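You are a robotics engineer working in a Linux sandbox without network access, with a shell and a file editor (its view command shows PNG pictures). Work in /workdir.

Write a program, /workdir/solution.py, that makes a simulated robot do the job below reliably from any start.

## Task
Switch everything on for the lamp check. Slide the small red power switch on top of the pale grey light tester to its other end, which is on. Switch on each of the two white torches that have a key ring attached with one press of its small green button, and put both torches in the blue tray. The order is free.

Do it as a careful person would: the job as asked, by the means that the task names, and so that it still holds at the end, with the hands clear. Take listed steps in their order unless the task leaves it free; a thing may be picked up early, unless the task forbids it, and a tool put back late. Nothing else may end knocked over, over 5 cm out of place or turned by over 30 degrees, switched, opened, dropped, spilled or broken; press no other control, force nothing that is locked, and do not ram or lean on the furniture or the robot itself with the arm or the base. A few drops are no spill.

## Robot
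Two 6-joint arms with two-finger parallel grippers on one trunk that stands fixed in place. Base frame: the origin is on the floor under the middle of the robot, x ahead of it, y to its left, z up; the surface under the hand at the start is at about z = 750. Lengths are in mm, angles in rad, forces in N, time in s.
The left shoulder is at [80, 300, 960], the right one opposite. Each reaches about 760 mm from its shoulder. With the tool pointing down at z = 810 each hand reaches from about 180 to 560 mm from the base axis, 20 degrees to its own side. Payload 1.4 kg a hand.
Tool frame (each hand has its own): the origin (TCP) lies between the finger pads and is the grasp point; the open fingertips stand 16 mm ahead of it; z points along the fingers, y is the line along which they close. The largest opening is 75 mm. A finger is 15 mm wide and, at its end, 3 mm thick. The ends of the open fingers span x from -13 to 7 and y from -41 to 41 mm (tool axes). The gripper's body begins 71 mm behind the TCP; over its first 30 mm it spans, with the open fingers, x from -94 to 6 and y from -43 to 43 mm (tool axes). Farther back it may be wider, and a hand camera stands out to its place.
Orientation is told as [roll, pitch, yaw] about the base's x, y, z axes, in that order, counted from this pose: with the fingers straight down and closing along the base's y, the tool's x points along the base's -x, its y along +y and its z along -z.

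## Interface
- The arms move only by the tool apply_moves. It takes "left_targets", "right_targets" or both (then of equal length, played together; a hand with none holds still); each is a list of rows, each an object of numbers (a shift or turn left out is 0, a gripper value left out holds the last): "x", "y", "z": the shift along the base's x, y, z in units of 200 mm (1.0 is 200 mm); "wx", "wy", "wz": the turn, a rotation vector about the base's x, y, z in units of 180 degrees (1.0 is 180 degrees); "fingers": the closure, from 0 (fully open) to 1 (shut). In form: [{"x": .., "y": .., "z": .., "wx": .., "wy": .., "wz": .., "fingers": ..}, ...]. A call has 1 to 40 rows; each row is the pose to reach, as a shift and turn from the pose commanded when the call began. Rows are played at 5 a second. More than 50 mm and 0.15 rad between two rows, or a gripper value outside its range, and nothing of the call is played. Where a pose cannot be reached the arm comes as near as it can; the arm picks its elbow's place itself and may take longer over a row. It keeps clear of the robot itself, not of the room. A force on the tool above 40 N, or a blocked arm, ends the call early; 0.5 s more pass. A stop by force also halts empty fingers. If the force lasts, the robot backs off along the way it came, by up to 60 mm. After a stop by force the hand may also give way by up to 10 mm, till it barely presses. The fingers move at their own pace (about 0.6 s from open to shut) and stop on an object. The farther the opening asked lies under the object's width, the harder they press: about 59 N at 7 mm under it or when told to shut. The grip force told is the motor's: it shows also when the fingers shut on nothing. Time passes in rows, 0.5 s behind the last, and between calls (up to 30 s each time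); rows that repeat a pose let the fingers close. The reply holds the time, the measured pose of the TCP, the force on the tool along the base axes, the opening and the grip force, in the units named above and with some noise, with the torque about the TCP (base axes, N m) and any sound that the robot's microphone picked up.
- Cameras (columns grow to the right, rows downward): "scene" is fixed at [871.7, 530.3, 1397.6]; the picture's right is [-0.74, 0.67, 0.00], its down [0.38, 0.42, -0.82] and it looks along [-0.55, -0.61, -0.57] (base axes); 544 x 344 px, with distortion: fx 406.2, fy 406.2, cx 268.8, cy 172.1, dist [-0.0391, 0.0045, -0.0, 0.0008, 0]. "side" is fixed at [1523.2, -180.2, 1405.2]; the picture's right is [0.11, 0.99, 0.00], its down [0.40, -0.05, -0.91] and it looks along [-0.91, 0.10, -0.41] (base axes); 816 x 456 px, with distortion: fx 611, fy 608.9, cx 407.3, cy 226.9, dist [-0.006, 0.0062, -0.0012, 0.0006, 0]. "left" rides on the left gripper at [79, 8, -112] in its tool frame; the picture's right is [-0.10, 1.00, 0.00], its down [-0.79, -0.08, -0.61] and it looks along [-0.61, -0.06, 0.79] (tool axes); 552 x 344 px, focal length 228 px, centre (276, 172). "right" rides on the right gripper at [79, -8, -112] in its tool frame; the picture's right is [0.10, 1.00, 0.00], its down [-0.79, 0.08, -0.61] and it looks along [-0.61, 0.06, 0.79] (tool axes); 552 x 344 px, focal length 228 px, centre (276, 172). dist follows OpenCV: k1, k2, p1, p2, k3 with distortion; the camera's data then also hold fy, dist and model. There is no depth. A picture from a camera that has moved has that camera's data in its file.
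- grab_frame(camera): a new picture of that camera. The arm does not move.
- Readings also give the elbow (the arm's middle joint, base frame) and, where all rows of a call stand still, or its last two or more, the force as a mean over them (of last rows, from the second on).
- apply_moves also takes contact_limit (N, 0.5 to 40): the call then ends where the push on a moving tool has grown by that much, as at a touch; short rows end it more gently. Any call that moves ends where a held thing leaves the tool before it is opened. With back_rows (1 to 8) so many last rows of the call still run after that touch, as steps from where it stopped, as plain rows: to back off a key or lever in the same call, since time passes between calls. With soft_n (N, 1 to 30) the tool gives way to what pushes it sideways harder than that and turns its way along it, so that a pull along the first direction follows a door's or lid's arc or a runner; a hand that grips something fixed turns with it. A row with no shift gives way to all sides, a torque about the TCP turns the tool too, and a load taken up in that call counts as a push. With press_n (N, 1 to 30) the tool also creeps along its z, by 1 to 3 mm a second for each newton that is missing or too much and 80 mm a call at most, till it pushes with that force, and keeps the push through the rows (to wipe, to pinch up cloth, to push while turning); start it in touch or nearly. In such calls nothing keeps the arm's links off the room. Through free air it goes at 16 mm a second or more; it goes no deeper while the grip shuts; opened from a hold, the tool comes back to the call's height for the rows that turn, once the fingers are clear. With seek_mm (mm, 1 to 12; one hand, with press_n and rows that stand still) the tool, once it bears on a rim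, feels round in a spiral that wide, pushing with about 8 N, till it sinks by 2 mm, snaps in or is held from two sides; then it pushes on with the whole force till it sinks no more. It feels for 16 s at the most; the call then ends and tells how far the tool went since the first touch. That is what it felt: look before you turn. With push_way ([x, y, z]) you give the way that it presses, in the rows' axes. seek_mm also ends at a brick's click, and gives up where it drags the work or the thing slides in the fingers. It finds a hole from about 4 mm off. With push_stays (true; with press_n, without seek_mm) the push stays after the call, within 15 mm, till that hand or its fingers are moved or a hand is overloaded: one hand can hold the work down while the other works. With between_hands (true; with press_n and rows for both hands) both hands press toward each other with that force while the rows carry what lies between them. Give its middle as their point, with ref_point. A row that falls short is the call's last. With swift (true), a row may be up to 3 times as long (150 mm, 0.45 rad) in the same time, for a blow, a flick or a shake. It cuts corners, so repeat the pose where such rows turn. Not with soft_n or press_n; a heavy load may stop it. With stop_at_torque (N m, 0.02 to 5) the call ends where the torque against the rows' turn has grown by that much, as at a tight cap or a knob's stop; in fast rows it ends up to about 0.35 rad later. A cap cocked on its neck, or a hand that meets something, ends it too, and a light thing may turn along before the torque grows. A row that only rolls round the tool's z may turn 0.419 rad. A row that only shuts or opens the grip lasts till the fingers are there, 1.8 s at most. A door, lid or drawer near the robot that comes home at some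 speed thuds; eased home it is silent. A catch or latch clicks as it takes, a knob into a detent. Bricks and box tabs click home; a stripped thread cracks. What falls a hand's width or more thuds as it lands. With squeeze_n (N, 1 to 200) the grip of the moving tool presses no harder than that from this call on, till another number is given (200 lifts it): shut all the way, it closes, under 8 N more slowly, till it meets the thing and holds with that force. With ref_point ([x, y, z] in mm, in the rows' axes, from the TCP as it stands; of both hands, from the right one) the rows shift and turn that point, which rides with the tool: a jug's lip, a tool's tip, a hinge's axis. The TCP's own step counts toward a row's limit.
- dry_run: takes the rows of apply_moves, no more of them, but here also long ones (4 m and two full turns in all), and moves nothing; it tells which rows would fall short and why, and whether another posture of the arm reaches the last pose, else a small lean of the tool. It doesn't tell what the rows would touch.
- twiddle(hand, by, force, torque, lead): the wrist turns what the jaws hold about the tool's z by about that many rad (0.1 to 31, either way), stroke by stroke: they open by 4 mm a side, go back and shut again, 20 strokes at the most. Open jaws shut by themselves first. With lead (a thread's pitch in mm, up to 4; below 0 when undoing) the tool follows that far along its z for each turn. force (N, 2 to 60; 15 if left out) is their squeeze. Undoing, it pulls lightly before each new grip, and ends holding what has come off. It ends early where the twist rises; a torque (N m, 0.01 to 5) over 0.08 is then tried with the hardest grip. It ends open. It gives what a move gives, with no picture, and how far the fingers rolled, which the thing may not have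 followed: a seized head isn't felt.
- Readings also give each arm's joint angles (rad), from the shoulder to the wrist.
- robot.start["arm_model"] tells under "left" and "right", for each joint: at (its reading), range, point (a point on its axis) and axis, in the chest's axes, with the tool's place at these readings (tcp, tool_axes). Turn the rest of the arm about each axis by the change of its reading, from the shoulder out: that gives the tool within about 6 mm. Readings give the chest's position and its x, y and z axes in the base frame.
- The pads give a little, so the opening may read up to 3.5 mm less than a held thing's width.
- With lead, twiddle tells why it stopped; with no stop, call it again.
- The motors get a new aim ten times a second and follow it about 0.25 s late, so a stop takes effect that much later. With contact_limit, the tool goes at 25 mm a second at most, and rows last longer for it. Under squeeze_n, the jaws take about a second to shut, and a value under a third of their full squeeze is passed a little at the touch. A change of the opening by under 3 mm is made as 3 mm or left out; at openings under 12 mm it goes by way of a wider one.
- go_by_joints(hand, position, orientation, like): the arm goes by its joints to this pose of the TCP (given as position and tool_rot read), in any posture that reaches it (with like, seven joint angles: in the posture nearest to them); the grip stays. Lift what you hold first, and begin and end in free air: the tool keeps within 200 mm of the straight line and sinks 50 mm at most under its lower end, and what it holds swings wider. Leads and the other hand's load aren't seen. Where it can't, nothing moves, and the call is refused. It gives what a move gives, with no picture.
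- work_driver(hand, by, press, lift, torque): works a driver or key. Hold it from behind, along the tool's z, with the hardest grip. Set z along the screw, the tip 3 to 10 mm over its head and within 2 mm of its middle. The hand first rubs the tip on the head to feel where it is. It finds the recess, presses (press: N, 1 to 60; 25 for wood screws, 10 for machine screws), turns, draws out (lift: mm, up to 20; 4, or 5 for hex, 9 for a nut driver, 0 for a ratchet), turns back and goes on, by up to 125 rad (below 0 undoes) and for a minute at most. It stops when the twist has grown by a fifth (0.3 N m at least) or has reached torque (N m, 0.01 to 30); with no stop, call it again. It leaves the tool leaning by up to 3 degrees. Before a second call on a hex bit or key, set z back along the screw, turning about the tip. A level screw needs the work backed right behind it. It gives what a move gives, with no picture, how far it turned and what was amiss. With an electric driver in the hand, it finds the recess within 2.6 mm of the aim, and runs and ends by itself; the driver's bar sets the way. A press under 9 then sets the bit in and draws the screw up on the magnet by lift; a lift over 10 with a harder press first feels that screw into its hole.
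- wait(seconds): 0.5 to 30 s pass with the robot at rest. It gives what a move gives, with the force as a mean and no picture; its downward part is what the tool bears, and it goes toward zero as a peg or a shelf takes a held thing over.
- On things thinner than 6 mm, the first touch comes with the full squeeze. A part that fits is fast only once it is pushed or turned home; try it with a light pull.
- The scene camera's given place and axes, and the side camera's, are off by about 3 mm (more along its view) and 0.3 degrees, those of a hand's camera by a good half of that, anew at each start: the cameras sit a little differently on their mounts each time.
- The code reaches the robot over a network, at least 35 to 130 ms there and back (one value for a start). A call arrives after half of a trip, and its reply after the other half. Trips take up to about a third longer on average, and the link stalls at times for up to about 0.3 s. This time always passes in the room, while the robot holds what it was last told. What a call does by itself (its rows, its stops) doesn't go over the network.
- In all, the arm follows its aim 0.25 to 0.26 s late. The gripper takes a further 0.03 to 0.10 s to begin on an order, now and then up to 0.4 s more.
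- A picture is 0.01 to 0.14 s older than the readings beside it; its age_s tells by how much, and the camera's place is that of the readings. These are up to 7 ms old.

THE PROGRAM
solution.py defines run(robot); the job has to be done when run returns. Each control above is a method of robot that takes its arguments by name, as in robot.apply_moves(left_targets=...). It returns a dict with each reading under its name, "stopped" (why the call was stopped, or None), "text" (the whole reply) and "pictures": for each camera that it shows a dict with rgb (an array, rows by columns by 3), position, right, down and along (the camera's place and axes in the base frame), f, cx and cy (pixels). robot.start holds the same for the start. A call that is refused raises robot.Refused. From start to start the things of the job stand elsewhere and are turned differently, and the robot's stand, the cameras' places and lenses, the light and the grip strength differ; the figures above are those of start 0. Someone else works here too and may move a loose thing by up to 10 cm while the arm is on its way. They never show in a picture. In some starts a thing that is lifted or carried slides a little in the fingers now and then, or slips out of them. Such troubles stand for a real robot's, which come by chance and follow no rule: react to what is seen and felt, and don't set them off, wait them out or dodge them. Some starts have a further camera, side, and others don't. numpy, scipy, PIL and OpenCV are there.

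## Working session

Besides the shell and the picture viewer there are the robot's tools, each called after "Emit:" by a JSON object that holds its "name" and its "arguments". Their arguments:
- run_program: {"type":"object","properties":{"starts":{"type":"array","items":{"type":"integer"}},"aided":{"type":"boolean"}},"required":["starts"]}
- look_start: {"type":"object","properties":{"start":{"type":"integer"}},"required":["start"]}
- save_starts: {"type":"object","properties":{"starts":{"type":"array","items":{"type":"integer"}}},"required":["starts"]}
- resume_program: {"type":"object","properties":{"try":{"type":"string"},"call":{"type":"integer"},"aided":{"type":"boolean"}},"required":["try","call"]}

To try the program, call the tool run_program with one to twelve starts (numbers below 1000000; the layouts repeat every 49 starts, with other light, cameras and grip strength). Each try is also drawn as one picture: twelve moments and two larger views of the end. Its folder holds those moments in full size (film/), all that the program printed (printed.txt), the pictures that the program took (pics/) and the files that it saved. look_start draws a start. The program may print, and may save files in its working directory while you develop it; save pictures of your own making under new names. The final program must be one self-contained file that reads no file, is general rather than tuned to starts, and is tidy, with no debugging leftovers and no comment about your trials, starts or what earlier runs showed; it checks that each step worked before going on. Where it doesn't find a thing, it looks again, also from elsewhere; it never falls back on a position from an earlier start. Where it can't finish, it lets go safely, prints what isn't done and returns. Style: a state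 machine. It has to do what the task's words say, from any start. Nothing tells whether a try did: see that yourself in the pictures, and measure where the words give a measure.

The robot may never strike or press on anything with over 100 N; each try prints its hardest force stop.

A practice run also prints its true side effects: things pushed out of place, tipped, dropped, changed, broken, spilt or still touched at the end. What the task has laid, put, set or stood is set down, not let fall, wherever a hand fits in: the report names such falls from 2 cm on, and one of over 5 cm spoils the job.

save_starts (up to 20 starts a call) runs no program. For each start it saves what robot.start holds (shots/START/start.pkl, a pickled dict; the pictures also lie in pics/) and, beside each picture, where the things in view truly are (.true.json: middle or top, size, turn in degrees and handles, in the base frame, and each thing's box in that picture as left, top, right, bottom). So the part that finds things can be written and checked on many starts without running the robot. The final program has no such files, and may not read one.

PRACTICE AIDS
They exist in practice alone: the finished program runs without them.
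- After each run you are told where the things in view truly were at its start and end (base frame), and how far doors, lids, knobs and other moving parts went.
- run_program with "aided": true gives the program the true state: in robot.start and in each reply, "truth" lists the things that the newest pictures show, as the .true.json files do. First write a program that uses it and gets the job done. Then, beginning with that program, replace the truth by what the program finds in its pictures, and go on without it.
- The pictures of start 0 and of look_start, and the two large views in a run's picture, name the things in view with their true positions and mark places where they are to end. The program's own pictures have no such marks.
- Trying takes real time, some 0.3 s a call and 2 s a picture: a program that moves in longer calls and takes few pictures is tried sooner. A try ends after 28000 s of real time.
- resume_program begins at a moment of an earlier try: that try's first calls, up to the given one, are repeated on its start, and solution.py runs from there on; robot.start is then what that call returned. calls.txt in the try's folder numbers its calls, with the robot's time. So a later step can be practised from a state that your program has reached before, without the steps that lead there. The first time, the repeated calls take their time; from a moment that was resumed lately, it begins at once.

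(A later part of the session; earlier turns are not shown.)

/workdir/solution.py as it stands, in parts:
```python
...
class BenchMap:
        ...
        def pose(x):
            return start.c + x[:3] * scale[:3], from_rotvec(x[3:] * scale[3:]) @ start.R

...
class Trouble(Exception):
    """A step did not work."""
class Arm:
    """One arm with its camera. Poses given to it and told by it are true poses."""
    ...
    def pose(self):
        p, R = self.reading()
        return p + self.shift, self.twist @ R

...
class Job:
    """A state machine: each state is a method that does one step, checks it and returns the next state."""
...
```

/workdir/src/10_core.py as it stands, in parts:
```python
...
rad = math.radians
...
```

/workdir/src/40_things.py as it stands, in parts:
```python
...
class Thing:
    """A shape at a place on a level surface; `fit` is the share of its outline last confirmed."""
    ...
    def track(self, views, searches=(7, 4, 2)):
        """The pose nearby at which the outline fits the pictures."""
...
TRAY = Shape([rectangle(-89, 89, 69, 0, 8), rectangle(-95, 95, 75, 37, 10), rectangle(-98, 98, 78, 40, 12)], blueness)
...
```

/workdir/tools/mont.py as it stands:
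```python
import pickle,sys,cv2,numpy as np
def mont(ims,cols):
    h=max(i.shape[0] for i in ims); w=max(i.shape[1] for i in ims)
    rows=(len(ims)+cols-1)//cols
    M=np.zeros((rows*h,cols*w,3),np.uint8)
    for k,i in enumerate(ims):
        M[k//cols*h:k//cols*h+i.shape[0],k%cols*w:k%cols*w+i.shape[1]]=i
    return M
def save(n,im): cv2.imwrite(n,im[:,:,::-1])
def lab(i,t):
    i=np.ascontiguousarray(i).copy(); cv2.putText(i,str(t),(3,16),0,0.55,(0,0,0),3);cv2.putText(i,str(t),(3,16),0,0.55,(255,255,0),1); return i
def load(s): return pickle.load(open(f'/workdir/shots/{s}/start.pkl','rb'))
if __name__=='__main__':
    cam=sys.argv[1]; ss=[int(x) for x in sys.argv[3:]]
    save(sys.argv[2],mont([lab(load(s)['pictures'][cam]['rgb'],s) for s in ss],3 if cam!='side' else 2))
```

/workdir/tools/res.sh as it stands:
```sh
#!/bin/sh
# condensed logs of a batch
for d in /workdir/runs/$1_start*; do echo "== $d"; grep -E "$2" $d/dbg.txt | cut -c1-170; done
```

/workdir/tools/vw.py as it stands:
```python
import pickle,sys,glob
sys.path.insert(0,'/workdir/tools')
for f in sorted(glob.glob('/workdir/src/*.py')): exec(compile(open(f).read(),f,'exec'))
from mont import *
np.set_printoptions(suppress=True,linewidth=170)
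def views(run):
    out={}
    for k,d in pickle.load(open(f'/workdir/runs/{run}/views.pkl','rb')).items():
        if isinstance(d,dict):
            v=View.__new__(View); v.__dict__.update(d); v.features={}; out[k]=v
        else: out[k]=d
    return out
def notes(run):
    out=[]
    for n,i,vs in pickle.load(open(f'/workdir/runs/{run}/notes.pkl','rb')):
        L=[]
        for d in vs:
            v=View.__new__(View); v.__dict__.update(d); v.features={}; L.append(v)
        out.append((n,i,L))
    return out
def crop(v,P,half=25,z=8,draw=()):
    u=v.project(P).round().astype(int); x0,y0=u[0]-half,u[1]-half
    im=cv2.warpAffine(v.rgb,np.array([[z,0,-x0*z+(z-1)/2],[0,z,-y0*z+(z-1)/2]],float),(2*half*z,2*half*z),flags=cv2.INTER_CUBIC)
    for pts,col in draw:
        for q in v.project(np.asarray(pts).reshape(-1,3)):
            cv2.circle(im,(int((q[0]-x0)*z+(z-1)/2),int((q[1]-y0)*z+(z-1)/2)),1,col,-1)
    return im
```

Emit:
{"name": "run_program", "arguments": {"starts": [28,49006,6,26,343002,27]}}

```text
start 28: the program ran to its end; ended at 287 s after 182 calls; force stops 0; side effects: none; picture: runs/023_start28/film.png
truly, at the start (base frame, mm): tester power slider middle [547.0, 171.0, 817.0], slid to 0.0 (shut 0.0, open 10.0); torch middle [389.0, -4.0, 762.0], turned -103.0 degrees; blue parts tray middle [493.0, -180.0, 770.0], turned 168.0 degrees; torch middle [515.0, 30.0, 762.0], turned 88.0 degrees; light tester middle [490.0, 200.0, 781.0], turned -90.0 degrees; press lever middle [639.0, 462.0, 1002.0], turned to -0.0 degrees (shut 0.0, open 100.0); press ram middle [690.0, 420.0, 910.0], slid to -0.0 (shut 0.0, open 52.0); mating upper half middle [670.0, 88.0, 757.0], turned 41.0 degrees; screw jar middle [560.0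, 610.0, 780.0], turned 90.0 degrees; torch middle [640.0, 570.0, 762.0], turned 159.0 degrees; light module middle [681.0, -70.0, 755.0], turned -96.0 degrees; hair tie middle [767.0, -412.0, 811.0], turned 90.0 degrees; steel parts dish middle [400.0, 670.0, 767.0], turned 90.0 degrees; light module middle [720.0, -109.0, 755.0], turned -80.0 degrees; tuck box lid middle [770.0, -420.0, 804.0], turned to -0.0 degrees (shut 0.0, open 150.0); lower shell middle [685.0, 49.0, 757.0], turned 71.0 degrees
truly, at the end (base frame, mm): tester power slider middle [557.0, 171.0, 817.0], slid to 9.7 (shut 0.0, open 10.0); torch middle [500.0, -146.0, 766.0], turned 138.0 degrees; blue parts tray middle [491.0, -182.0, 770.0], turned 169.0 degrees; torch middle [487.0, -214.0, 766.0], turned -87.0 degrees; light tester middle [490.0, 200.0, 781.0], turned -90.0 degrees; press lever middle [639.0, 462.0, 1002.0], turned to -0.0 degrees (shut 0.0, open 100.0); press ram middle [690.0, 420.0, 910.0], slid to -0.0 (shut 0.0, open 52.0); mating upper half middle [670.0, 88.0, 757.0], turned 41.0 degrees; screw jar middle [560.0, 610.0, 780.0], turned 90.0 degrees; torch middle [640.0, 570.0, 762.0], turned 159.0 degrees; hair tie middle [767.0, -412.0, 811.0], turned 90.0 degrees; light module middle [681.0, -70.0, 755.0], turned -96.0 degrees; steel parts dish middle [400.0, 670.0, 767.0], turned 90.0 degrees; light module middle [720.0, -109.0, 755.0], turned -80.0 degrees; tuck box lid middle [770.0, -420.0, 804.0], turned to -0.0 degrees (shut 0.0, open 150.0); lower shell middle [685.0, 49.0, 757.0], turned 71.0 degrees
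truly, parts that move: tester power slider slides from 0 (shut) to 10 (open) mm: 0 at the start, 0 to 10 on the way, 9.7 at the end; press lever turns from 0 (shut) to 100 (open) degrees: -0 at the start, -0 to -0 on the way, -0 at the end; press ram slides from 0 (shut) to 52 (open) mm: -0 at the start, -0 to -0 on the way, -0 at the end; tuck box lid turns from 0 (shut) to 150 (open) degrees: -0 at the start, -0 to -0 on the way, -0 at the end; torch button slides from 0 (shut) to 1 (open) mm: -0 at the start, -0 to 0.8 on the way, -0 at the end; screwdriver direction slider slides from 0 (shut) to 7 (open) mm: 0 at the start, 0 to 0 on the way, 0 at the end
Done.

start 49006: the program ran to its end; ended at 328 s after 217 calls; force stops 0; side effects: none; picture: runs/023_start49006/film.png
truly, at the start (base frame, mm): tester power slider middle [597.0, 271.0, 817.0], slid to 0.0 (shut 0.0, open 10.0); torch middle [459.0, 136.0, 762.0], turned 95.0 degrees; blue parts tray middle [560.0, -134.0, 770.0], turned -120.0 degrees; torch middle [606.0, 153.0, 762.0], turned 114.0 degrees; light tester middle [540.0, 300.0, 781.0], turned -90.0 degrees; microfibre cloth middle [448.0, -613.0, 753.0], its own corners [[556.0, -715.0, 753.0], [551.0, -511.0, 753.0], [345.0, -515.0, 753.0], [350.0, -719.0, 754.0]], 100% lying open; mating upper half middle [720.0, 188.0, 757.0], turned 41.0 degrees; index card middle [660.0, -520.0, 751.0], turned 90.0 degrees; lower shell middle [735.0, 149.0, 757.0], turned 71.0 degrees; press ram middle [740.0, 520.0, 910.0], slid to -0.0 (shut 0.0, open 52.0); press lever middle [689.0, 562.0, 1002.0], turned to -0.0 degrees (shut 0.0, open 100.0); light module middle [734.0, 89.0, 757.0], turned -131.0 degrees;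 hair tie middle [817.0, -312.0, 811.0], turned 90.0 degrees; tuck box lid middle [820.0, -320.0, 804.0], turned to -0.0 degrees (shut 0.0, open 150.0); mating upper half middle [780.0, 143.0, 757.0], turned -166.0 degrees; tuck box middle [817.0, -320.0, 777.0], turned 90.0 degrees
truly, at the end (base frame, mm): tester power slider middle [607.0, 271.0, 817.0], slid to 10.0 (shut 0.0, open 10.0); torch middle [532.0, -116.0, 766.0], turned 60.0 degrees; blue parts tray middle [560.0, -134.0, 770.0], turned -120.0 degrees; torch middle [592.0, -153.0, 766.0], turned -29.0 degrees; light tester middle [540.0, 300.0, 781.0], turned -90.0 degrees; microfibre cloth middle [448.0, -613.0, 753.0], its own corners [[556.0, -715.0, 753.0], [551.0, -511.0, 753.0], [345.0, -515.0, 753.0], [350.0, -719.0, 754.0]], 100% lying open; mating upper half middle [720.0, 188.0, 757.0], turned 41.0 degrees; index card middle [660.0, -520.0, 751.0], turned 90.0 degrees; lower shell middle [735.0, 149.0, 757.0], turned 71.0 degrees; press ram middle [740.0, 520.0, 910.0], slid to -0.0 (shut 0.0, open 52.0); press lever middle [689.0, 562.0, 1002.0], turned to -0.0 degrees (shut 0.0, open 100.0); light module middle [734.0, 89.0, 757.0], turned -131.0 degrees; hair tie middle [817.0, -312.0, 811.0], turned 90.0 degrees; tuck box lid middle [820.0, -320.0, 804.0], turned to -0.0 degrees (shut 0.0, open 150.0); mating upper half middle [780.0, 143.0, 757.0], turned -166.0 degrees; tuck box middle [817.0, -320.0, 777.0], turned 90.0 degrees
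truly, parts that move: tester power slider slides from 0 (shut) to 10 (open) mm: 0 at the start, 0 to 10 on the way, 10 at the end; press ram slides from 0 (shut) to 52 (open) mm: -0 at the start, -0 to -0 on the way, -0 at the end; press lever turns from 0 (shut) to 100 (open) degrees: -0 at the start, -0 to -0 on the way, -0 at the end; tuck box lid turns from 0 (shut) to 150 (open) degrees: -0 at the start, -0 to -0 on the way, -0 at the end; screwdriver direction slider slides from 0 (shut) to 7 (open) mm: 0 at the start, 0 to 0 on the way, 0 at the end; torch button slides from 0 (shut) to 1 (open) mm: -0 at the start, -0 to 0.8 on the way, -0 at the end
Done.

start 6: the program ran to its end; ended at 336 s after 220 calls; force stops 0; side effects: none; picture: runs/023_start6/film.png
truly, at the start (base frame, mm): tester power slider middle [597.0, 271.0, 817.0], slid to 0.0 (shut 0.0, open 10.0); torch middle [459.0, 136.0, 762.0], turned 95.0 degrees; blue parts tray middle [560.0, -134.0, 770.0], turned -120.0 degrees; torch middle [606.0, 153.0, 762.0], turned 114.0 degrees; light tester middle [540.0, 300.0, 781.0], turned -90.0 degrees; microfibre cloth middle [448.0, -613.0, 753.0], its own corners [[556.0, -715.0, 753.0], [551.0, -511.0, 753.0], [345.0, -515.0, 753.0], [350.0, -719.0, 754.0]], 100% lying open; mating upper half middle [720.0, 188.0, 757.0], turned 41.0 degrees; index card middle [660.0, -520.0, 751.0], turned 90.0 degrees; lower shell middle [735.0, 149.0, 757.0], turned 71.0 degrees; press ram middle [740.0, 520.0, 910.0], slid to -0.0 (shut 0.0, open 52.0); press lever middle [689.0, 562.0, 1002.0], turned to -0.0 degrees (shut 0.0, open 100.0); light module middle [734.0, 89.0, 757.0], turned -131.0 degrees; tuck box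 lid middle [820.0, -320.0, 804.0], turned to -0.0 degrees (shut 0.0, open 150.0); mating upper half middle [780.0, 143.0, 757.0], turned -166.0 degrees; tuck box middle [817.0, -320.0, 777.0], turned 90.0 degrees; mating upper half middle [799.0, 185.0, 755.0], turned 161.0 degrees
truly, at the end (base frame, mm): tester power slider middle [607.0, 271.0, 817.0], slid to 10.0 (shut 0.0, open 10.0); torch middle [526.0, -123.0, 766.0], turned 59.0 degrees; blue parts tray middle [557.0, -141.0, 770.0], turned -121.0 degrees; torch middle [592.0, -158.0, 766.0], turned -29.0 degrees; light tester middle [540.0, 300.0, 781.0], turned -90.0 degrees; microfibre cloth middle [448.0, -613.0, 753.0], its own corners [[556.0, -715.0, 753.0], [551.0, -511.0, 753.0], [345.0, -515.0, 753.0], [350.0, -719.0, 754.0]], 100% lying open; mating upper half middle [720.0, 188.0, 757.0], turned 41.0 degrees; index card middle [660.0, -520.0, 751.0], turned 90.0 degrees; lower shell middle [735.0, 149.0, 757.0], turned 71.0 degrees; press ram middle [740.0, 520.0, 910.0], slid to -0.0 (shut 0.0, open 52.0); press lever middle [689.0, 562.0, 1002.0], turned to -0.0 degrees (shut 0.0, open 100.0); light module middle [734.0, 89.0, 757.0], turned -131.0 degrees; mating upper half middle [780.0, 143.0, 757.0], turned -166.0 degrees; tuck box lid middle [820.0, -320.0, 804.0], turned to -0.0 degrees (shut 0.0, open 150.0); mating upper half middle [799.0, 185.0, 755.0], turned 161.0 degrees; tuck box middle [817.0, -320.0, 777.0], turned 90.0 degrees
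truly, parts that move: tester power slider slides from 0 (shut) to 10 (open) mm: 0 at the start, 0 to 10 on the way, 10 at the end; press ram slides from 0 (shut) to 52 (open) mm: -0 at the start, -0 to -0 on the way, -0 at the end; press lever turns from 0 (shut) to 100 (open) degrees: -0 at the start, -0 to -0 on the way, -0 at the end; tuck box lid turns from 0 (shut) to 150 (open) degrees: -0 at the start, -0 to -0 on the way, -0 at the end; screwdriver direction slider slides from 0 (shut) to 7 (open) mm: 0 at the start, 0 to 0 on the way, 0 at the end; torch button slides from 0 (shut) to 1 (open) mm: -0 at the start, -0 to 0.6 on the way, -0 at the end
Done.

start 26: the program ran to its end; ended at 255 s after 157 calls; force stops 0; side effects: none; picture: runs/023_start26/film.png
truly, at the start (base frame, mm): tester power slider middle [547.0, 271.0, 817.0], slid to 0.0 (shut 0.0, open 10.0); torch button middle [377.0, 19.0, 764.0], slid to -0.0 (shut 0.0, open 1.0); torch middle [372.0, 8.0, 762.0], turned 123.0 degrees; blue parts tray middle [505.0, -190.0, 770.0], turned -7.0 degrees; torch middle [507.0, 48.0, 762.0], turned 58.0 degrees; light tester middle [490.0, 300.0, 781.0], turned -90.0 degrees; mating upper half middle [670.0, 188.0, 757.0], turned 41.0 degrees; index card middle [610.0, -520.0, 751.0], turned 90.0 degrees; microfibre cloth middle [398.0, -613.0, 753.0], its own corners [[506.0, -715.0, 753.0], [501.0, -511.0, 753.0], [295.0, -515.0, 753.0], [300.0, -719.0, 754.0]], 100% lying open; lower shell middle [685.0, 149.0, 757.0], turned 71.0 degrees; press ram middle [690.0, 520.0, 910.0], slid to -0.0 (shut 0.0, open 52.0); press lever middle [639.0, 562.0, 1002.0], turned to -0.0 degrees (shut 0.0, open 100.0);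 hair tie middle [767.0, -312.0, 811.0], turned 90.0 degrees; light module middle [684.0, 89.0, 757.0], turned -131.0 degrees; tuck box lid middle [770.0, -320.0, 804.0], turned to -0.0 degrees (shut 0.0, open 150.0); mating upper half middle [730.0, 143.0, 757.0], turned -166.0 degrees
truly, at the end (base frame, mm): tester power slider middle [557.0, 271.0, 817.0], slid to 10.0 (shut 0.0, open 10.0); torch middle [502.0, -226.0, 766.0], turned -53.0 degrees; blue parts tray middle [505.0, -190.0, 770.0], turned -7.0 degrees; torch middle [532.0, -159.0, 766.0], turned 41.0 degrees; light tester middle [490.0, 300.0, 781.0], turned -90.0 degrees; mating upper half middle [670.0, 188.0, 757.0], turned 41.0 degrees; index card middle [610.0, -520.0, 751.0], turned 90.0 degrees; microfibre cloth middle [398.0, -613.0, 753.0], its own corners [[506.0, -715.0, 753.0], [501.0, -511.0, 753.0], [295.0, -515.0, 753.0], [300.0, -719.0, 754.0]], 100% lying open; lower shell middle [685.0, 149.0, 757.0], turned 71.0 degrees; press ram middle [690.0, 520.0, 910.0], slid to -0.0 (shut 0.0, open 52.0); hair tie middle [767.0, -312.0, 811.0], turned 90.0 degrees; press lever middle [639.0, 562.0, 1002.0], turned to -0.0 degrees (shut 0.0, open 100.0); light module middle [684.0, 89.0, 757.0], turned -131.0 degrees; tuck box lid middle [770.0, -320.0, 804.0], turned to -0.0 degrees (shut 0.0, open 150.0); mating upper half middle [730.0, 143.0, 757.0], turned -166.0 degrees; tuck box middle [767.0, -320.0, 777.0], turned 90.0 degrees
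truly, parts that move: tester power slider slides from 0 (shut) to 10 (open) mm: 0 at the start, 0 to 10 on the way, 10 at the end; torch button slides from 0 (shut) to 1 (open) mm: -0 at the start, -0 to -0 on the way, -0 at the end; press ram slides from 0 (shut) to 52 (open) mm: -0 at the start, -0 to -0 on the way, -0 at the end; press lever turns from 0 (shut) to 100 (open) degrees: -0 at the start, -0 to -0 on the way, -0 at the end; tuck box lid turns from 0 (shut) to 150 (open) degrees: -0 at the start, -0 to -0 on the way, -0 at the end; screwdriver direction slider slides from 0 (shut) to 7 (open) mm: 0 at the start, 0 to 0 on the way, 0 at the end
Done.

start 343002: the program ran to its end; ended at 368 s after 230 calls; force stops 0; side effects: none; picture: runs/023_start343002/film.png
truly, at the start (base frame, mm): tester power slider middle [547.0, 171.0, 817.0], slid to 0.0 (shut 0.0, open 10.0); torch middle [510.0, -7.0, 762.0], turned -67.0 degrees; blue parts tray middle [498.0, -299.0, 770.0], turned 90.0 degrees; torch middle [651.0, -103.0, 762.0], turned -110.0 degrees; light tester middle [490.0, 200.0, 781.0], turned -90.0 degrees; press lever middle [639.0, 462.0, 1002.0], turned to -0.0 degrees (shut 0.0, open 100.0); press ram middle [690.0, 420.0, 910.0], slid to -0.0 (shut 0.0, open 52.0); screw jar middle [560.0, 610.0, 780.0], turned 90.0 degrees; mating upper half middle [670.0, 88.0, 757.0], turned 41.0 degrees; torch middle [640.0, 570.0, 762.0], turned 159.0 degrees; hair tie middle [767.0, -412.0, 811.0], turned 90.0 degrees; steel parts dish middle [400.0, 670.0, 767.0], turned 90.0 degrees; light module middle [683.0, -70.0, 755.0], turned -92.0 degrees; light module middle [720.0, -109.0, 755.0], turned -80.0 degrees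; tuck box lid middle [770.0, -420.0, 804.0], turned to -0.0 degrees (shut 0.0, open 150.0); lower shell middle [685.0, 49.0, 757.0], turned 71.0 degrees
truly, at the end (base frame, mm): tester power slider middle [557.0, 171.0, 817.0], slid to 10.0 (shut 0.0, open 10.0); torch middle [465.0, -300.0, 767.0], turned 179.0 degrees; blue parts tray middle [498.0, -301.0, 770.0], turned 90.0 degrees; torch middle [538.0, -272.0, 766.0], turned 103.0 degrees; light tester middle [490.0, 200.0, 781.0], turned -90.0 degrees; press lever middle [639.0, 462.0, 1002.0], turned to -0.0 degrees (shut 0.0, open 100.0); press ram middle [690.0, 420.0, 910.0], slid to -0.0 (shut 0.0, open 52.0); mating upper half middle [670.0, 88.0, 757.0], turned 41.0 degrees; steel parts dish middle [400.0, 670.0, 767.0], turned 90.0 degrees; hair tie middle [767.0, -412.0, 811.0], turned 90.0 degrees; light module middle [683.0, -69.0, 755.0], turned -92.0 degrees; lower shell middle [685.0, 49.0, 757.0], turned 71.0 degrees; light module middle [720.0, -109.0, 755.0], turned -80.0 degrees; tuck box lid middle [770.0, -420.0, 804.0], turned to -0.0 degrees (shut 0.0, open 150.0); tuck box middle [767.0, -420.0, 777.0], turned 90.0 degrees; index card middle [610.0, -620.0, 751.0], turned 90.0 degrees
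truly, parts that move: tester power slider slides from 0 (shut) to 10 (open) mm: 0 at the start, 0 to 10 on the way, 10 at the end; press lever turns from 0 (shut) to 100 (open) degrees: -0 at the start, -0 to -0 on the way, -0 at the end; press ram slides from 0 (shut) to 52 (open) mm: -0 at the start, -0 to -0 on the way, -0 at the end; tuck box lid turns from 0 (shut) to 150 (open) degrees: -0 at the start, -0 to -0 on the way, -0 at the end; torch button slides from 0 (shut) to 1 (open) mm: -0 at the start, -0 to -0 on the way, -0 at the end
Done.

start 27: the program ran to its end; ended at 300 s after 183 calls; force stops 0; side effects: none; picture: runs/023_start27/film.png
truly, at the start (base frame, mm): tester power slider middle [372.0, 260.0, 817.0], slid to 0.0 (shut 0.0, open 10.0); torch middle [337.0, 80.0, 762.0], turned -146.0 degrees; blue parts tray middle [588.0, -218.0, 770.0], turned -68.0 degrees; torch middle [433.0, 201.0, 762.0], turned 59.0 degrees; light tester middle [311.0, 240.0, 781.0], turned -45.0 degrees; mating upper half middle [518.0, 288.0, 757.0], turned 86.0 degrees; lower shell middle [556.0, 271.0, 757.0], turned 116.0 degrees; mating upper half middle [576.0, 342.0, 755.0], turned -154.0 degrees; mating upper half middle [592.0, 299.0, 757.0], turned -121.0 degrees; mating upper half middle [606.0, 363.0, 775.0], turned 164.0 degrees; light module middle [598.0, 228.0, 757.0], turned -86.0 degrees; screwdriver direction slider middle [529.0, 485.0, 787.0], slid to 0.0 (shut 0.0, open 7.0); cordless screwdriver middle [539.0, 478.0, 770.0], turned -102.0 degrees; mating upper half middle [621.0, 286.0, 759.0], turned 157.0 degrees; press ram middle [297.0, 537.0, 910.0], slid to -0.0 (shut 0.0, open 52.0); screwdriver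 run key middle [555.0, 479.0, 787.0], slid to -0.0 (shut 0.0, open 2.0)
truly, at the end (base frame, mm): tester power slider middle [379.0, 267.0, 817.0], slid to 10.0 (shut 0.0, open 10.0); torch middle [554.0, -232.0, 766.0], turned -144.0 degrees; blue parts tray middle [588.0, -218.0, 770.0], turned -68.0 degrees; torch middle [612.0, -187.0, 766.0], turned 24.0 degrees; light tester middle [311.0, 240.0, 781.0], turned -45.0 degrees; mating upper half middle [518.0, 288.0, 757.0], turned 86.0 degrees; lower shell middle [556.0, 271.0, 757.0], turned 116.0 degrees; mating upper half middle [576.0, 342.0, 755.0], turned -154.0 degrees; mating upper half middle [592.0, 299.0, 757.0], turned -121.0 degrees; mating upper half middle [606.0, 363.0, 775.0], turned 164.0 degrees; light module middle [598.0, 228.0, 757.0], turned -86.0 degrees; cordless screwdriver middle [539.0, 478.0, 770.0], turned -102.0 degrees; mating upper half middle [621.0, 286.0, 759.0], turned 157.0 degrees; screwdriver run key middle [555.0, 479.0, 787.0], slid to -0.0 (shut 0.0, open 2.0); screw basket middle [538.0, 478.0, 770.0], turned 135.0 degrees; mating upper half middle [632.0, 320.0, 773.0], turned 166.0 degrees
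truly, parts that move: tester power slider slides from 0 (shut) to 10 (open) mm: 0 at the start, 0 to 10 on the way, 10 at the end; screwdriver direction slider slides from 0 (shut) to 7 (open) mm: 0 at the start, 0 to 0 on the way, 0 at the end; press ram slides from 0 (shut) to 52 (open) mm: -0 at the start, -0 to -0 on the way, -0 at the end; screwdriver run key slides from 0 (shut) to 2 (open) mm: -0 at the start, -0 to -0 on the way, -0 at the end; torch button slides from 0 (shut) to 1 (open) mm: -0 at the start, -0 to -0 on the way, -0 at the end
Done.
```

```bash
cd /workdir && tools/res.sh 023 'click|pressed|Trouble|reach' ; tools/res.sh 023 'glow' | awk '{ if ($1=="==") printf "\n%s ", $2; else printf "%s ", $(NF-2) }'; echo; grep -n -E "carry|set_down|to \[|tray|gauge|lowered|plan|\[\(array" runs/023_start6/dbg.txt | cut -c1-220
```

```text
== /workdir/runs/023_start26
   >> 58 apply_moves ['heard: click']
   pressed 29.1 7.2
   >> 110 apply_moves ['heard: click']
   pressed 29.4 7.1
== /workdir/runs/023_start27
   >> 53 apply_moves ['heard: click']
   pressed 28.8 8.9
   >> 106 apply_moves ['heard: click']
   pressed 29.4 6.5
== /workdir/runs/023_start28
   >> 60 apply_moves ['heard: click']
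   pressed 29.0 7.3
   pressed 29.7 3.9
== /workdir/runs/023_start343002
   >> 89 apply_moves ['heard: click']
   pressed 28.8 9.9
   >> 178 apply_moves ['heard: click']
   pressed 29.0 6.8
== /workdir/runs/023_start49006
   >> 80 apply_moves ['heard: click']
   pressed 28.7 8.5
   >> 164 apply_moves ['heard: click']
   pressed 28.7 9.0
== /workdir/runs/023_start6
   >> 93 apply_moves ['heard: click']
   pressed 28.8 5.8
   >> 171 apply_moves ['heard: click']
   pressed 28.5 5.6

/workdir/runs/023_start26 1.16 1.21 1.45 2.83 1.39 3.36 1.25 2.21 1.02 1.16 1.25 2.87 0.99 1.98 2.02 1.03 
/workdir/runs/023_start27 1.11 1.25 1.29 2.58 1.06 1.17 1.31 1.24 1.09 1.09 1.19 1.21 2.6 1.22 2.96 1.53 2.47 1.04 2.79 2.35 1.8 
/workdir/runs/023_start28 1.19 1.14 1.31 2.65 1.04 1.07 1.22 1.16 0.98 1.06 1.05 1.0 1.03 1.29 1.33 3.07 2.09 3.25 0.87 2.48 
/workdir/runs/023_start343002 0.93 0.92 1.12 0.84 1.03 0.98 1.15 2.74 1.1 1.23 1.49 1.24 1.06 1.22 1.15 1.14 0.97 0.98 1.07 1.29 2.78 1.04 1.09 1.2 1.01 
/workdir/runs/023_start49006 1.12 1.19 1.31 0.95 1.18 1.2 1.4 2.68 1.49 3.12 1.36 2.88 1.03 1.07 1.18 1.03 1.17 1.19 1.39 2.65 1.09 2.01 1.78 1.7 
/workdir/runs/023_start6 1.13 1.21 1.33 1.17 1.11 1.26 1.19 2.7 1.09 3.12 1.44 2.51 0.91 1.02 1.13 1.0 1.19 1.27 1.37 2.55 1.1 2.56 1.96 1.51 
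9:    [(array([540.8, 302.8, 750. ]), -1.7), (array([ 559.5, -133.9,  750. ]), -29.9), (array([459.1, 138. , 750. ]), 95.1), (array([606.6, 153.4, 750. ]), 113.5)] [False, False]
41:   plan pick left [180.   0.  10.] ease 0.3
48:   gauge [0.6 1.  0. ] -0.0 0.96 True 63
49:[106] carry
50:   to [375.  25. 750.] 45 0.26
51:   gauge [-0.3 -0.3  0. ] 0.8 0.97 True 66
52:[113] set_down
53:   lowered [ 0.8 -0.3  0.6] 31.0
56:   plan press left [ 8.  0. -0.] ease 0.3
66:   plan pick right [-0.  0. 10.] ease 0.3
73:   gauge [0.3 0.5 0. ] -0.5 0.97 True 111
74:[177] carry
75:   to [ 528.3 -115.9  754. ] 60 0.95
76:   tray (array([ 560.2, -133.5,  750. ]), -30.1, 0.94, array([0.91, 0.45])) [ 510. -119.  869.] True 113
77:   gauge [-0.5  0.   0. ] -0.3 0.87 True 115
78:[186] set_down
79:   lowered [-0.1 -0.4  0.2] 31.0
82:   plan pick left [180.  10.  27.] ease 0.3
89:   gauge [0. 0. 0.] 0.0 0.97 True 144
90:[224] carry
91:   to [400.   0. 750.] 90 0.24
92:   gauge [-1.5  0.5  0. ] 0.0 0.62 True 147
93:[233] set_down
94:   lowered [1.6 1.1 0.5] 30.7
97:   plan press right [ 8.  0. -0.] ease 0.28
107:   plan pick right [-0.  0. 20.] ease 0.3
114:   gauge [0. 0. 0.] 0.0 0.99 True 190
115:[291] carry
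116:   to [ 591.3 -151.5  754. ] -30 0.95
117:   tray (array([ 560.3, -134.2,  750. ]), -30.2, 0.71, array([0.78, 0.36])) [ 563. -131.  867.] True 193
118:   gauge [0. 0. 0.] 0.0 0.0 True 195
119:[300] set_down
120:   lowered [2.5 3.4 0.8] 30.9
126:    [(array([540.8, 302.8, 750. ]), -1.6), (array([ 556.9, -140.9,  750. ]), -30.6), (array([ 529.4, -121.8,  754. ]), 59.2), (array([ 595.6, -155.8,  754. ]), -29.0)] [True, True]
```

View /workdir/runs/023_start6/film.png

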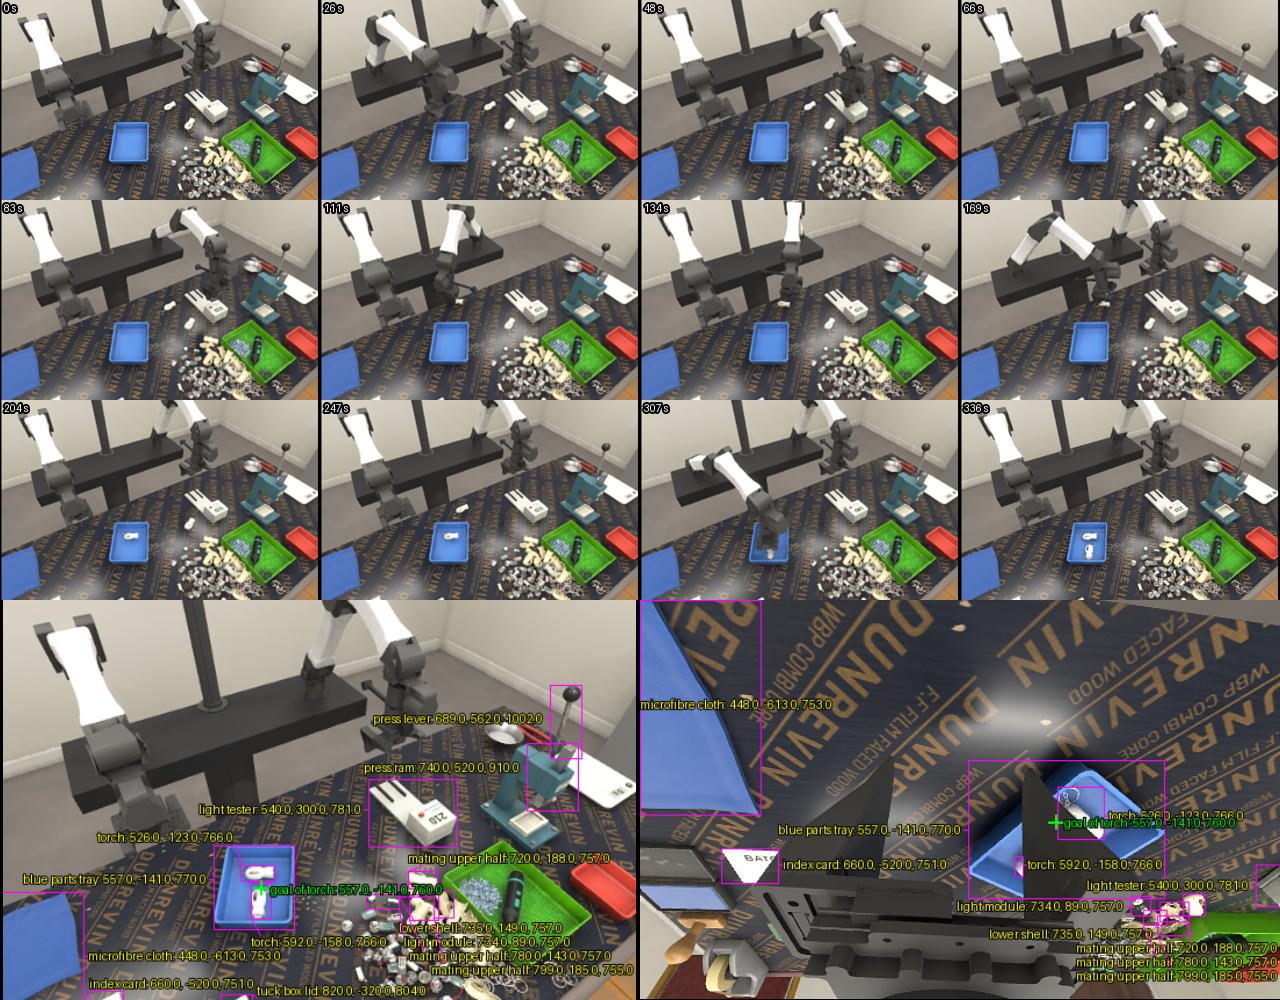

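```bash
cd /workdir && python - <<'EOF'
exec(open('/workdir/tools/vw.py').read())
run='023_start6'
N=notes(run); L=pickle.load(open(f'runs/{run}/log.pkl','rb'))
ims=[]
for n,i,vs in N:
    if n!='survey' and 189<=i<=212:
        v=vs[0]; print(i,v.located,v.tool[0].round(1))
        if len(ims)<4: ims.append(v.rgb)
for i in range(191,210):
    n,k,o=L[i]
    if n=='apply_moves': print(i,len(k['right_targets']),o['right_position'],np.degrees(o['right_tool_rot']).round(),o['right_ft_force'],o['right_width'])
cv2.imwrite('v/a.png',np.vstack([np.hstack(ims[:2]),np.hstack(ims[2:4])])[...,::-1])
EOF
```

```text
190 True [404.2 -16.4 767.6]
193 True [ 563.  -131.5  867. ]
195 True [ 573.3 -137.8  791.1]
205 True [ 568.8 -138.9  814.5]
208 True [ 381.  -125.9  912.6]
210 True [ 495.8 -125.1  901.3]
212 True [ 492.9 -153.6  885.3]
191 21 [555.2, -111.0, 874.9] [  4. -22. -25.] [-13.8, -5.3, -1.8] 30.9
192 3 [566.3, -121.0, 874.5] [  5. -23. -31.] [0.8, 0.9, -0.1] 30.9
194 13 [576.3, -128.6, 798.5] [  4. -25. -32.] [3.9, 1.8, 0.6] 30.9
196 3 [576.3, -132.7, 797.1] [  4. -24. -32.] [4.6, 3.3, 0.1] 30.9
197 2 [574.7, -132.4, 795.3] [  4. -24. -32.] [-4.2, -2.5, -1.6] 30.9
198 5 [577.7, -132.0, 781.5] [  5. -25. -32.] [-5.6, -1.8, 0.7] 30.7
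199 3 [578.2, -131.0, 783.4] [  5. -25. -32.] [-0.3, 0.0, -0.7] 30.9
200 3 [578.2, -130.7, 779.1] [  5. -25. -32.] [-8.7, -3.8, 1.1] 30.9
201 2 [578.9, -129.8, 779.8] [  5. -25. -32.] [1.9, 1.0, 0.6] 30.9
202 4 [581.0, -129.0, 780.2] [  5. -25. -32.] [6.3, 3.1, 0.5] 49.9
203 6 [572.4, -125.6, 798.4] [  4. -24. -32.] [5.0, 2.3, -1.8] 49.9
204 4 [570.8, -126.9, 822.4] [  4. -24. -32.] [-1.4, -0.8, -0.5] 49.9
206 13 [378.6, -110.4, 915.3] [ -2. -13.  15.] [1.4, 1.1, -0.5] 49.9
207 3 [378.6, -110.4, 915.3] [ -2. -13.  15.] [1.8, 0.7, -0.7] 74.9
209 10 [495.5, -114.6, 908.5] [  0. -24.  15.] [-6.2, -1.8, -1.0] 74.9
```

View /workdir/v/a.png

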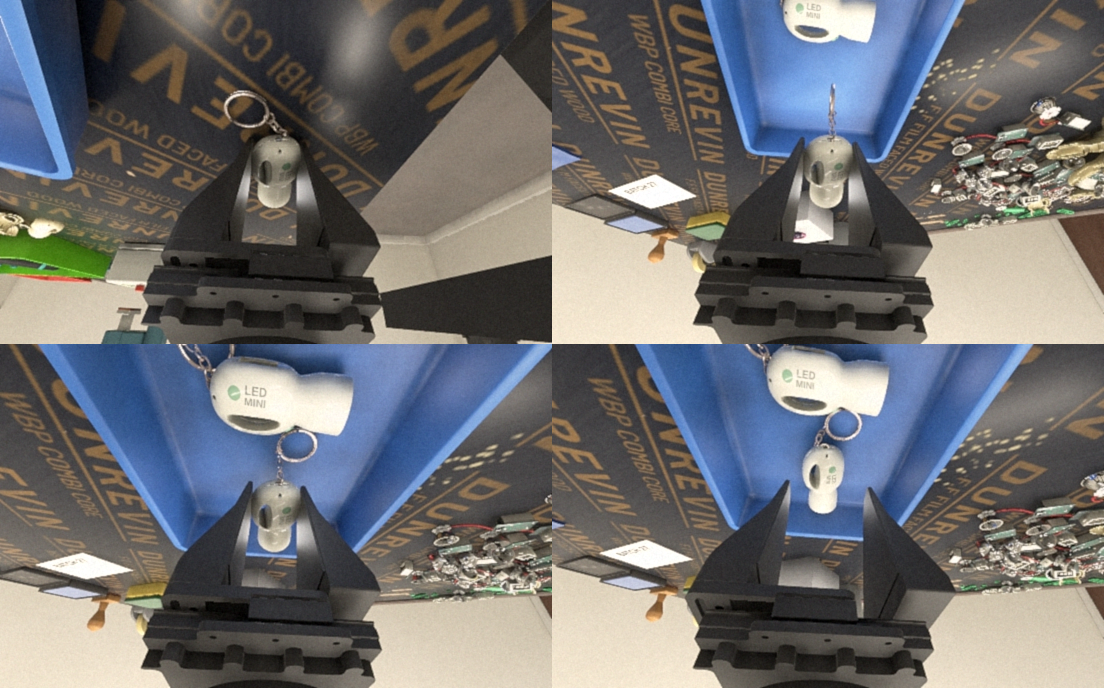

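```bash
cd /workdir && python - <<'EOF'
exec(open('/workdir/tools/vw.py').read())
run='023_start6'
N=notes(run)
t0=Thing(TRAY,[560,-134,750],rad(-30))
for n,i,vs in N:
    if n!='survey' and 189<=i<=220:
        v=vs[0]; t=t0.track([v],(14,7,4,2)); print(i,n,v.tool[0].round(1),t.p.round(1),round(math.degrees(t.yaw),1),round(t.fit,2))
EOF
sed -n 119,125p runs/023_start6/dbg.txt
```

```text
190 right [404.2 -16.4 767.6] [ 560. -134.  750.] -30.0 0.0
193 right [ 563.  -131.5  867. ] [ 560.3 -134.4  750. ] -30.3 0.73
195 right [ 573.3 -137.8  791.1] [ 560.3 -133.7  750. ] -30.4 0.69
205 right [ 568.8 -138.9  814.5] [ 557.6 -141.   750. ] -31.1 0.69
208 right [ 381.  -125.9  912.6] [ 568.2 -146.3  750. ] -30.9 0.89
210 right [ 495.8 -125.1  901.3] [ 557.  -140.9  750. ] -30.6 1.0
212 right [ 492.9 -153.6  885.3] [ 558.8 -137.6  750. ] -30.8 0.67
215 left [373.4 116.9 915.2] [ 560. -134.  750.] -30.0 0.0
217 left [495.3 124.4 904.4] [ 559.1 -142.6  750. ] -30.5 0.8
[300] set_down
   lowered [2.5 3.4 0.8] 30.9
   sight [ 592.6 -157.   754. ] -29.3 fit 0.98 contrast 0.69 ring 0.14 slot 0.35 glow 1.51 True 205
[312] choose
[312] survey
      cand [ 529. -122.  750.] 59 0.5 0.66 True
      cand [ 596. -156.  750.] -29 0.5 0.2 True
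```

```bash
cd /workdir && cat > dev/hooks.py <<'EOF'

import os
_n=int(os.getcwd().split('start')[-1]) if 'start' in os.getcwd() else 0
_mode=(_n//10000-90) if _n>=900000 else -1
_done=[]
_play=Arm.play; _move=Job.move_load; _choose=Job.choose; _appr=Job.approach; _slide=Job.slide
def play(self,aims,opening=None,**o):
    f=getattr(self,'dropat',None)
    if f is None: return _play(self,aims,opening,**o)
    self.dropat=None
    _play(self,aims[:max(1,int(f*(len(aims)-2)))])
    print('   DROP at',self.pose()[0].round())
    _play(self,[self.aim]*2,42.0); _play(self,[self.aim]*6,0.0)
    raise Trouble('injected drop')
def move_load(self,p,R,over=None):
    want={0:(True,0.35),1:(True,0.65),2:(True,1.0),3:(False,0.6),4:(True,0.5)}.get(_mode)
    if want and not _done and want[0]==(over is not None):
        _done.append(1); self.arm.dropat=want[1]
    return _move(self,p,R,over)
def choose(self):
    if _mode==5 and not _done:
        _done.append(1); s=self.scene
        s.tester.p+=[-50,60,0]; s.tester.yaw+=0.2
    elif _mode==5 and len(_done)==1 and self.switched:
        _done.append(1)
        for t in self.scene.torches: t.pose.p+=[-45,-30,0]; t.pose.yaw+=0.3
    elif _mode==5 and len(_done)==2 and any(t.lit for t in self.scene.torches):
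        _done.append(1); self.scene.tray.p+=[-40,-70,0]; self.scene.tray.yaw+=0.2
    return _choose(self)
Arm.play=play; Job.move_load=move_load; Job.choose=choose
EOF
cat src/*.py dev/hooks.py dev/main.py > solution.py && python -c "exec(open('solution.py').read())" && python - <<'EOF'
for mode,lay in [(0,2),(1,3),(2,7),(3,6),(4,11),(5,1),(1,13),(4,17)]:
    n=900000+10000*mode; n+=(lay-n)%49; print(n,end=',')
EOF
```

```text
900034,910031,920031,930026,940027,950013,910041,940033,
```

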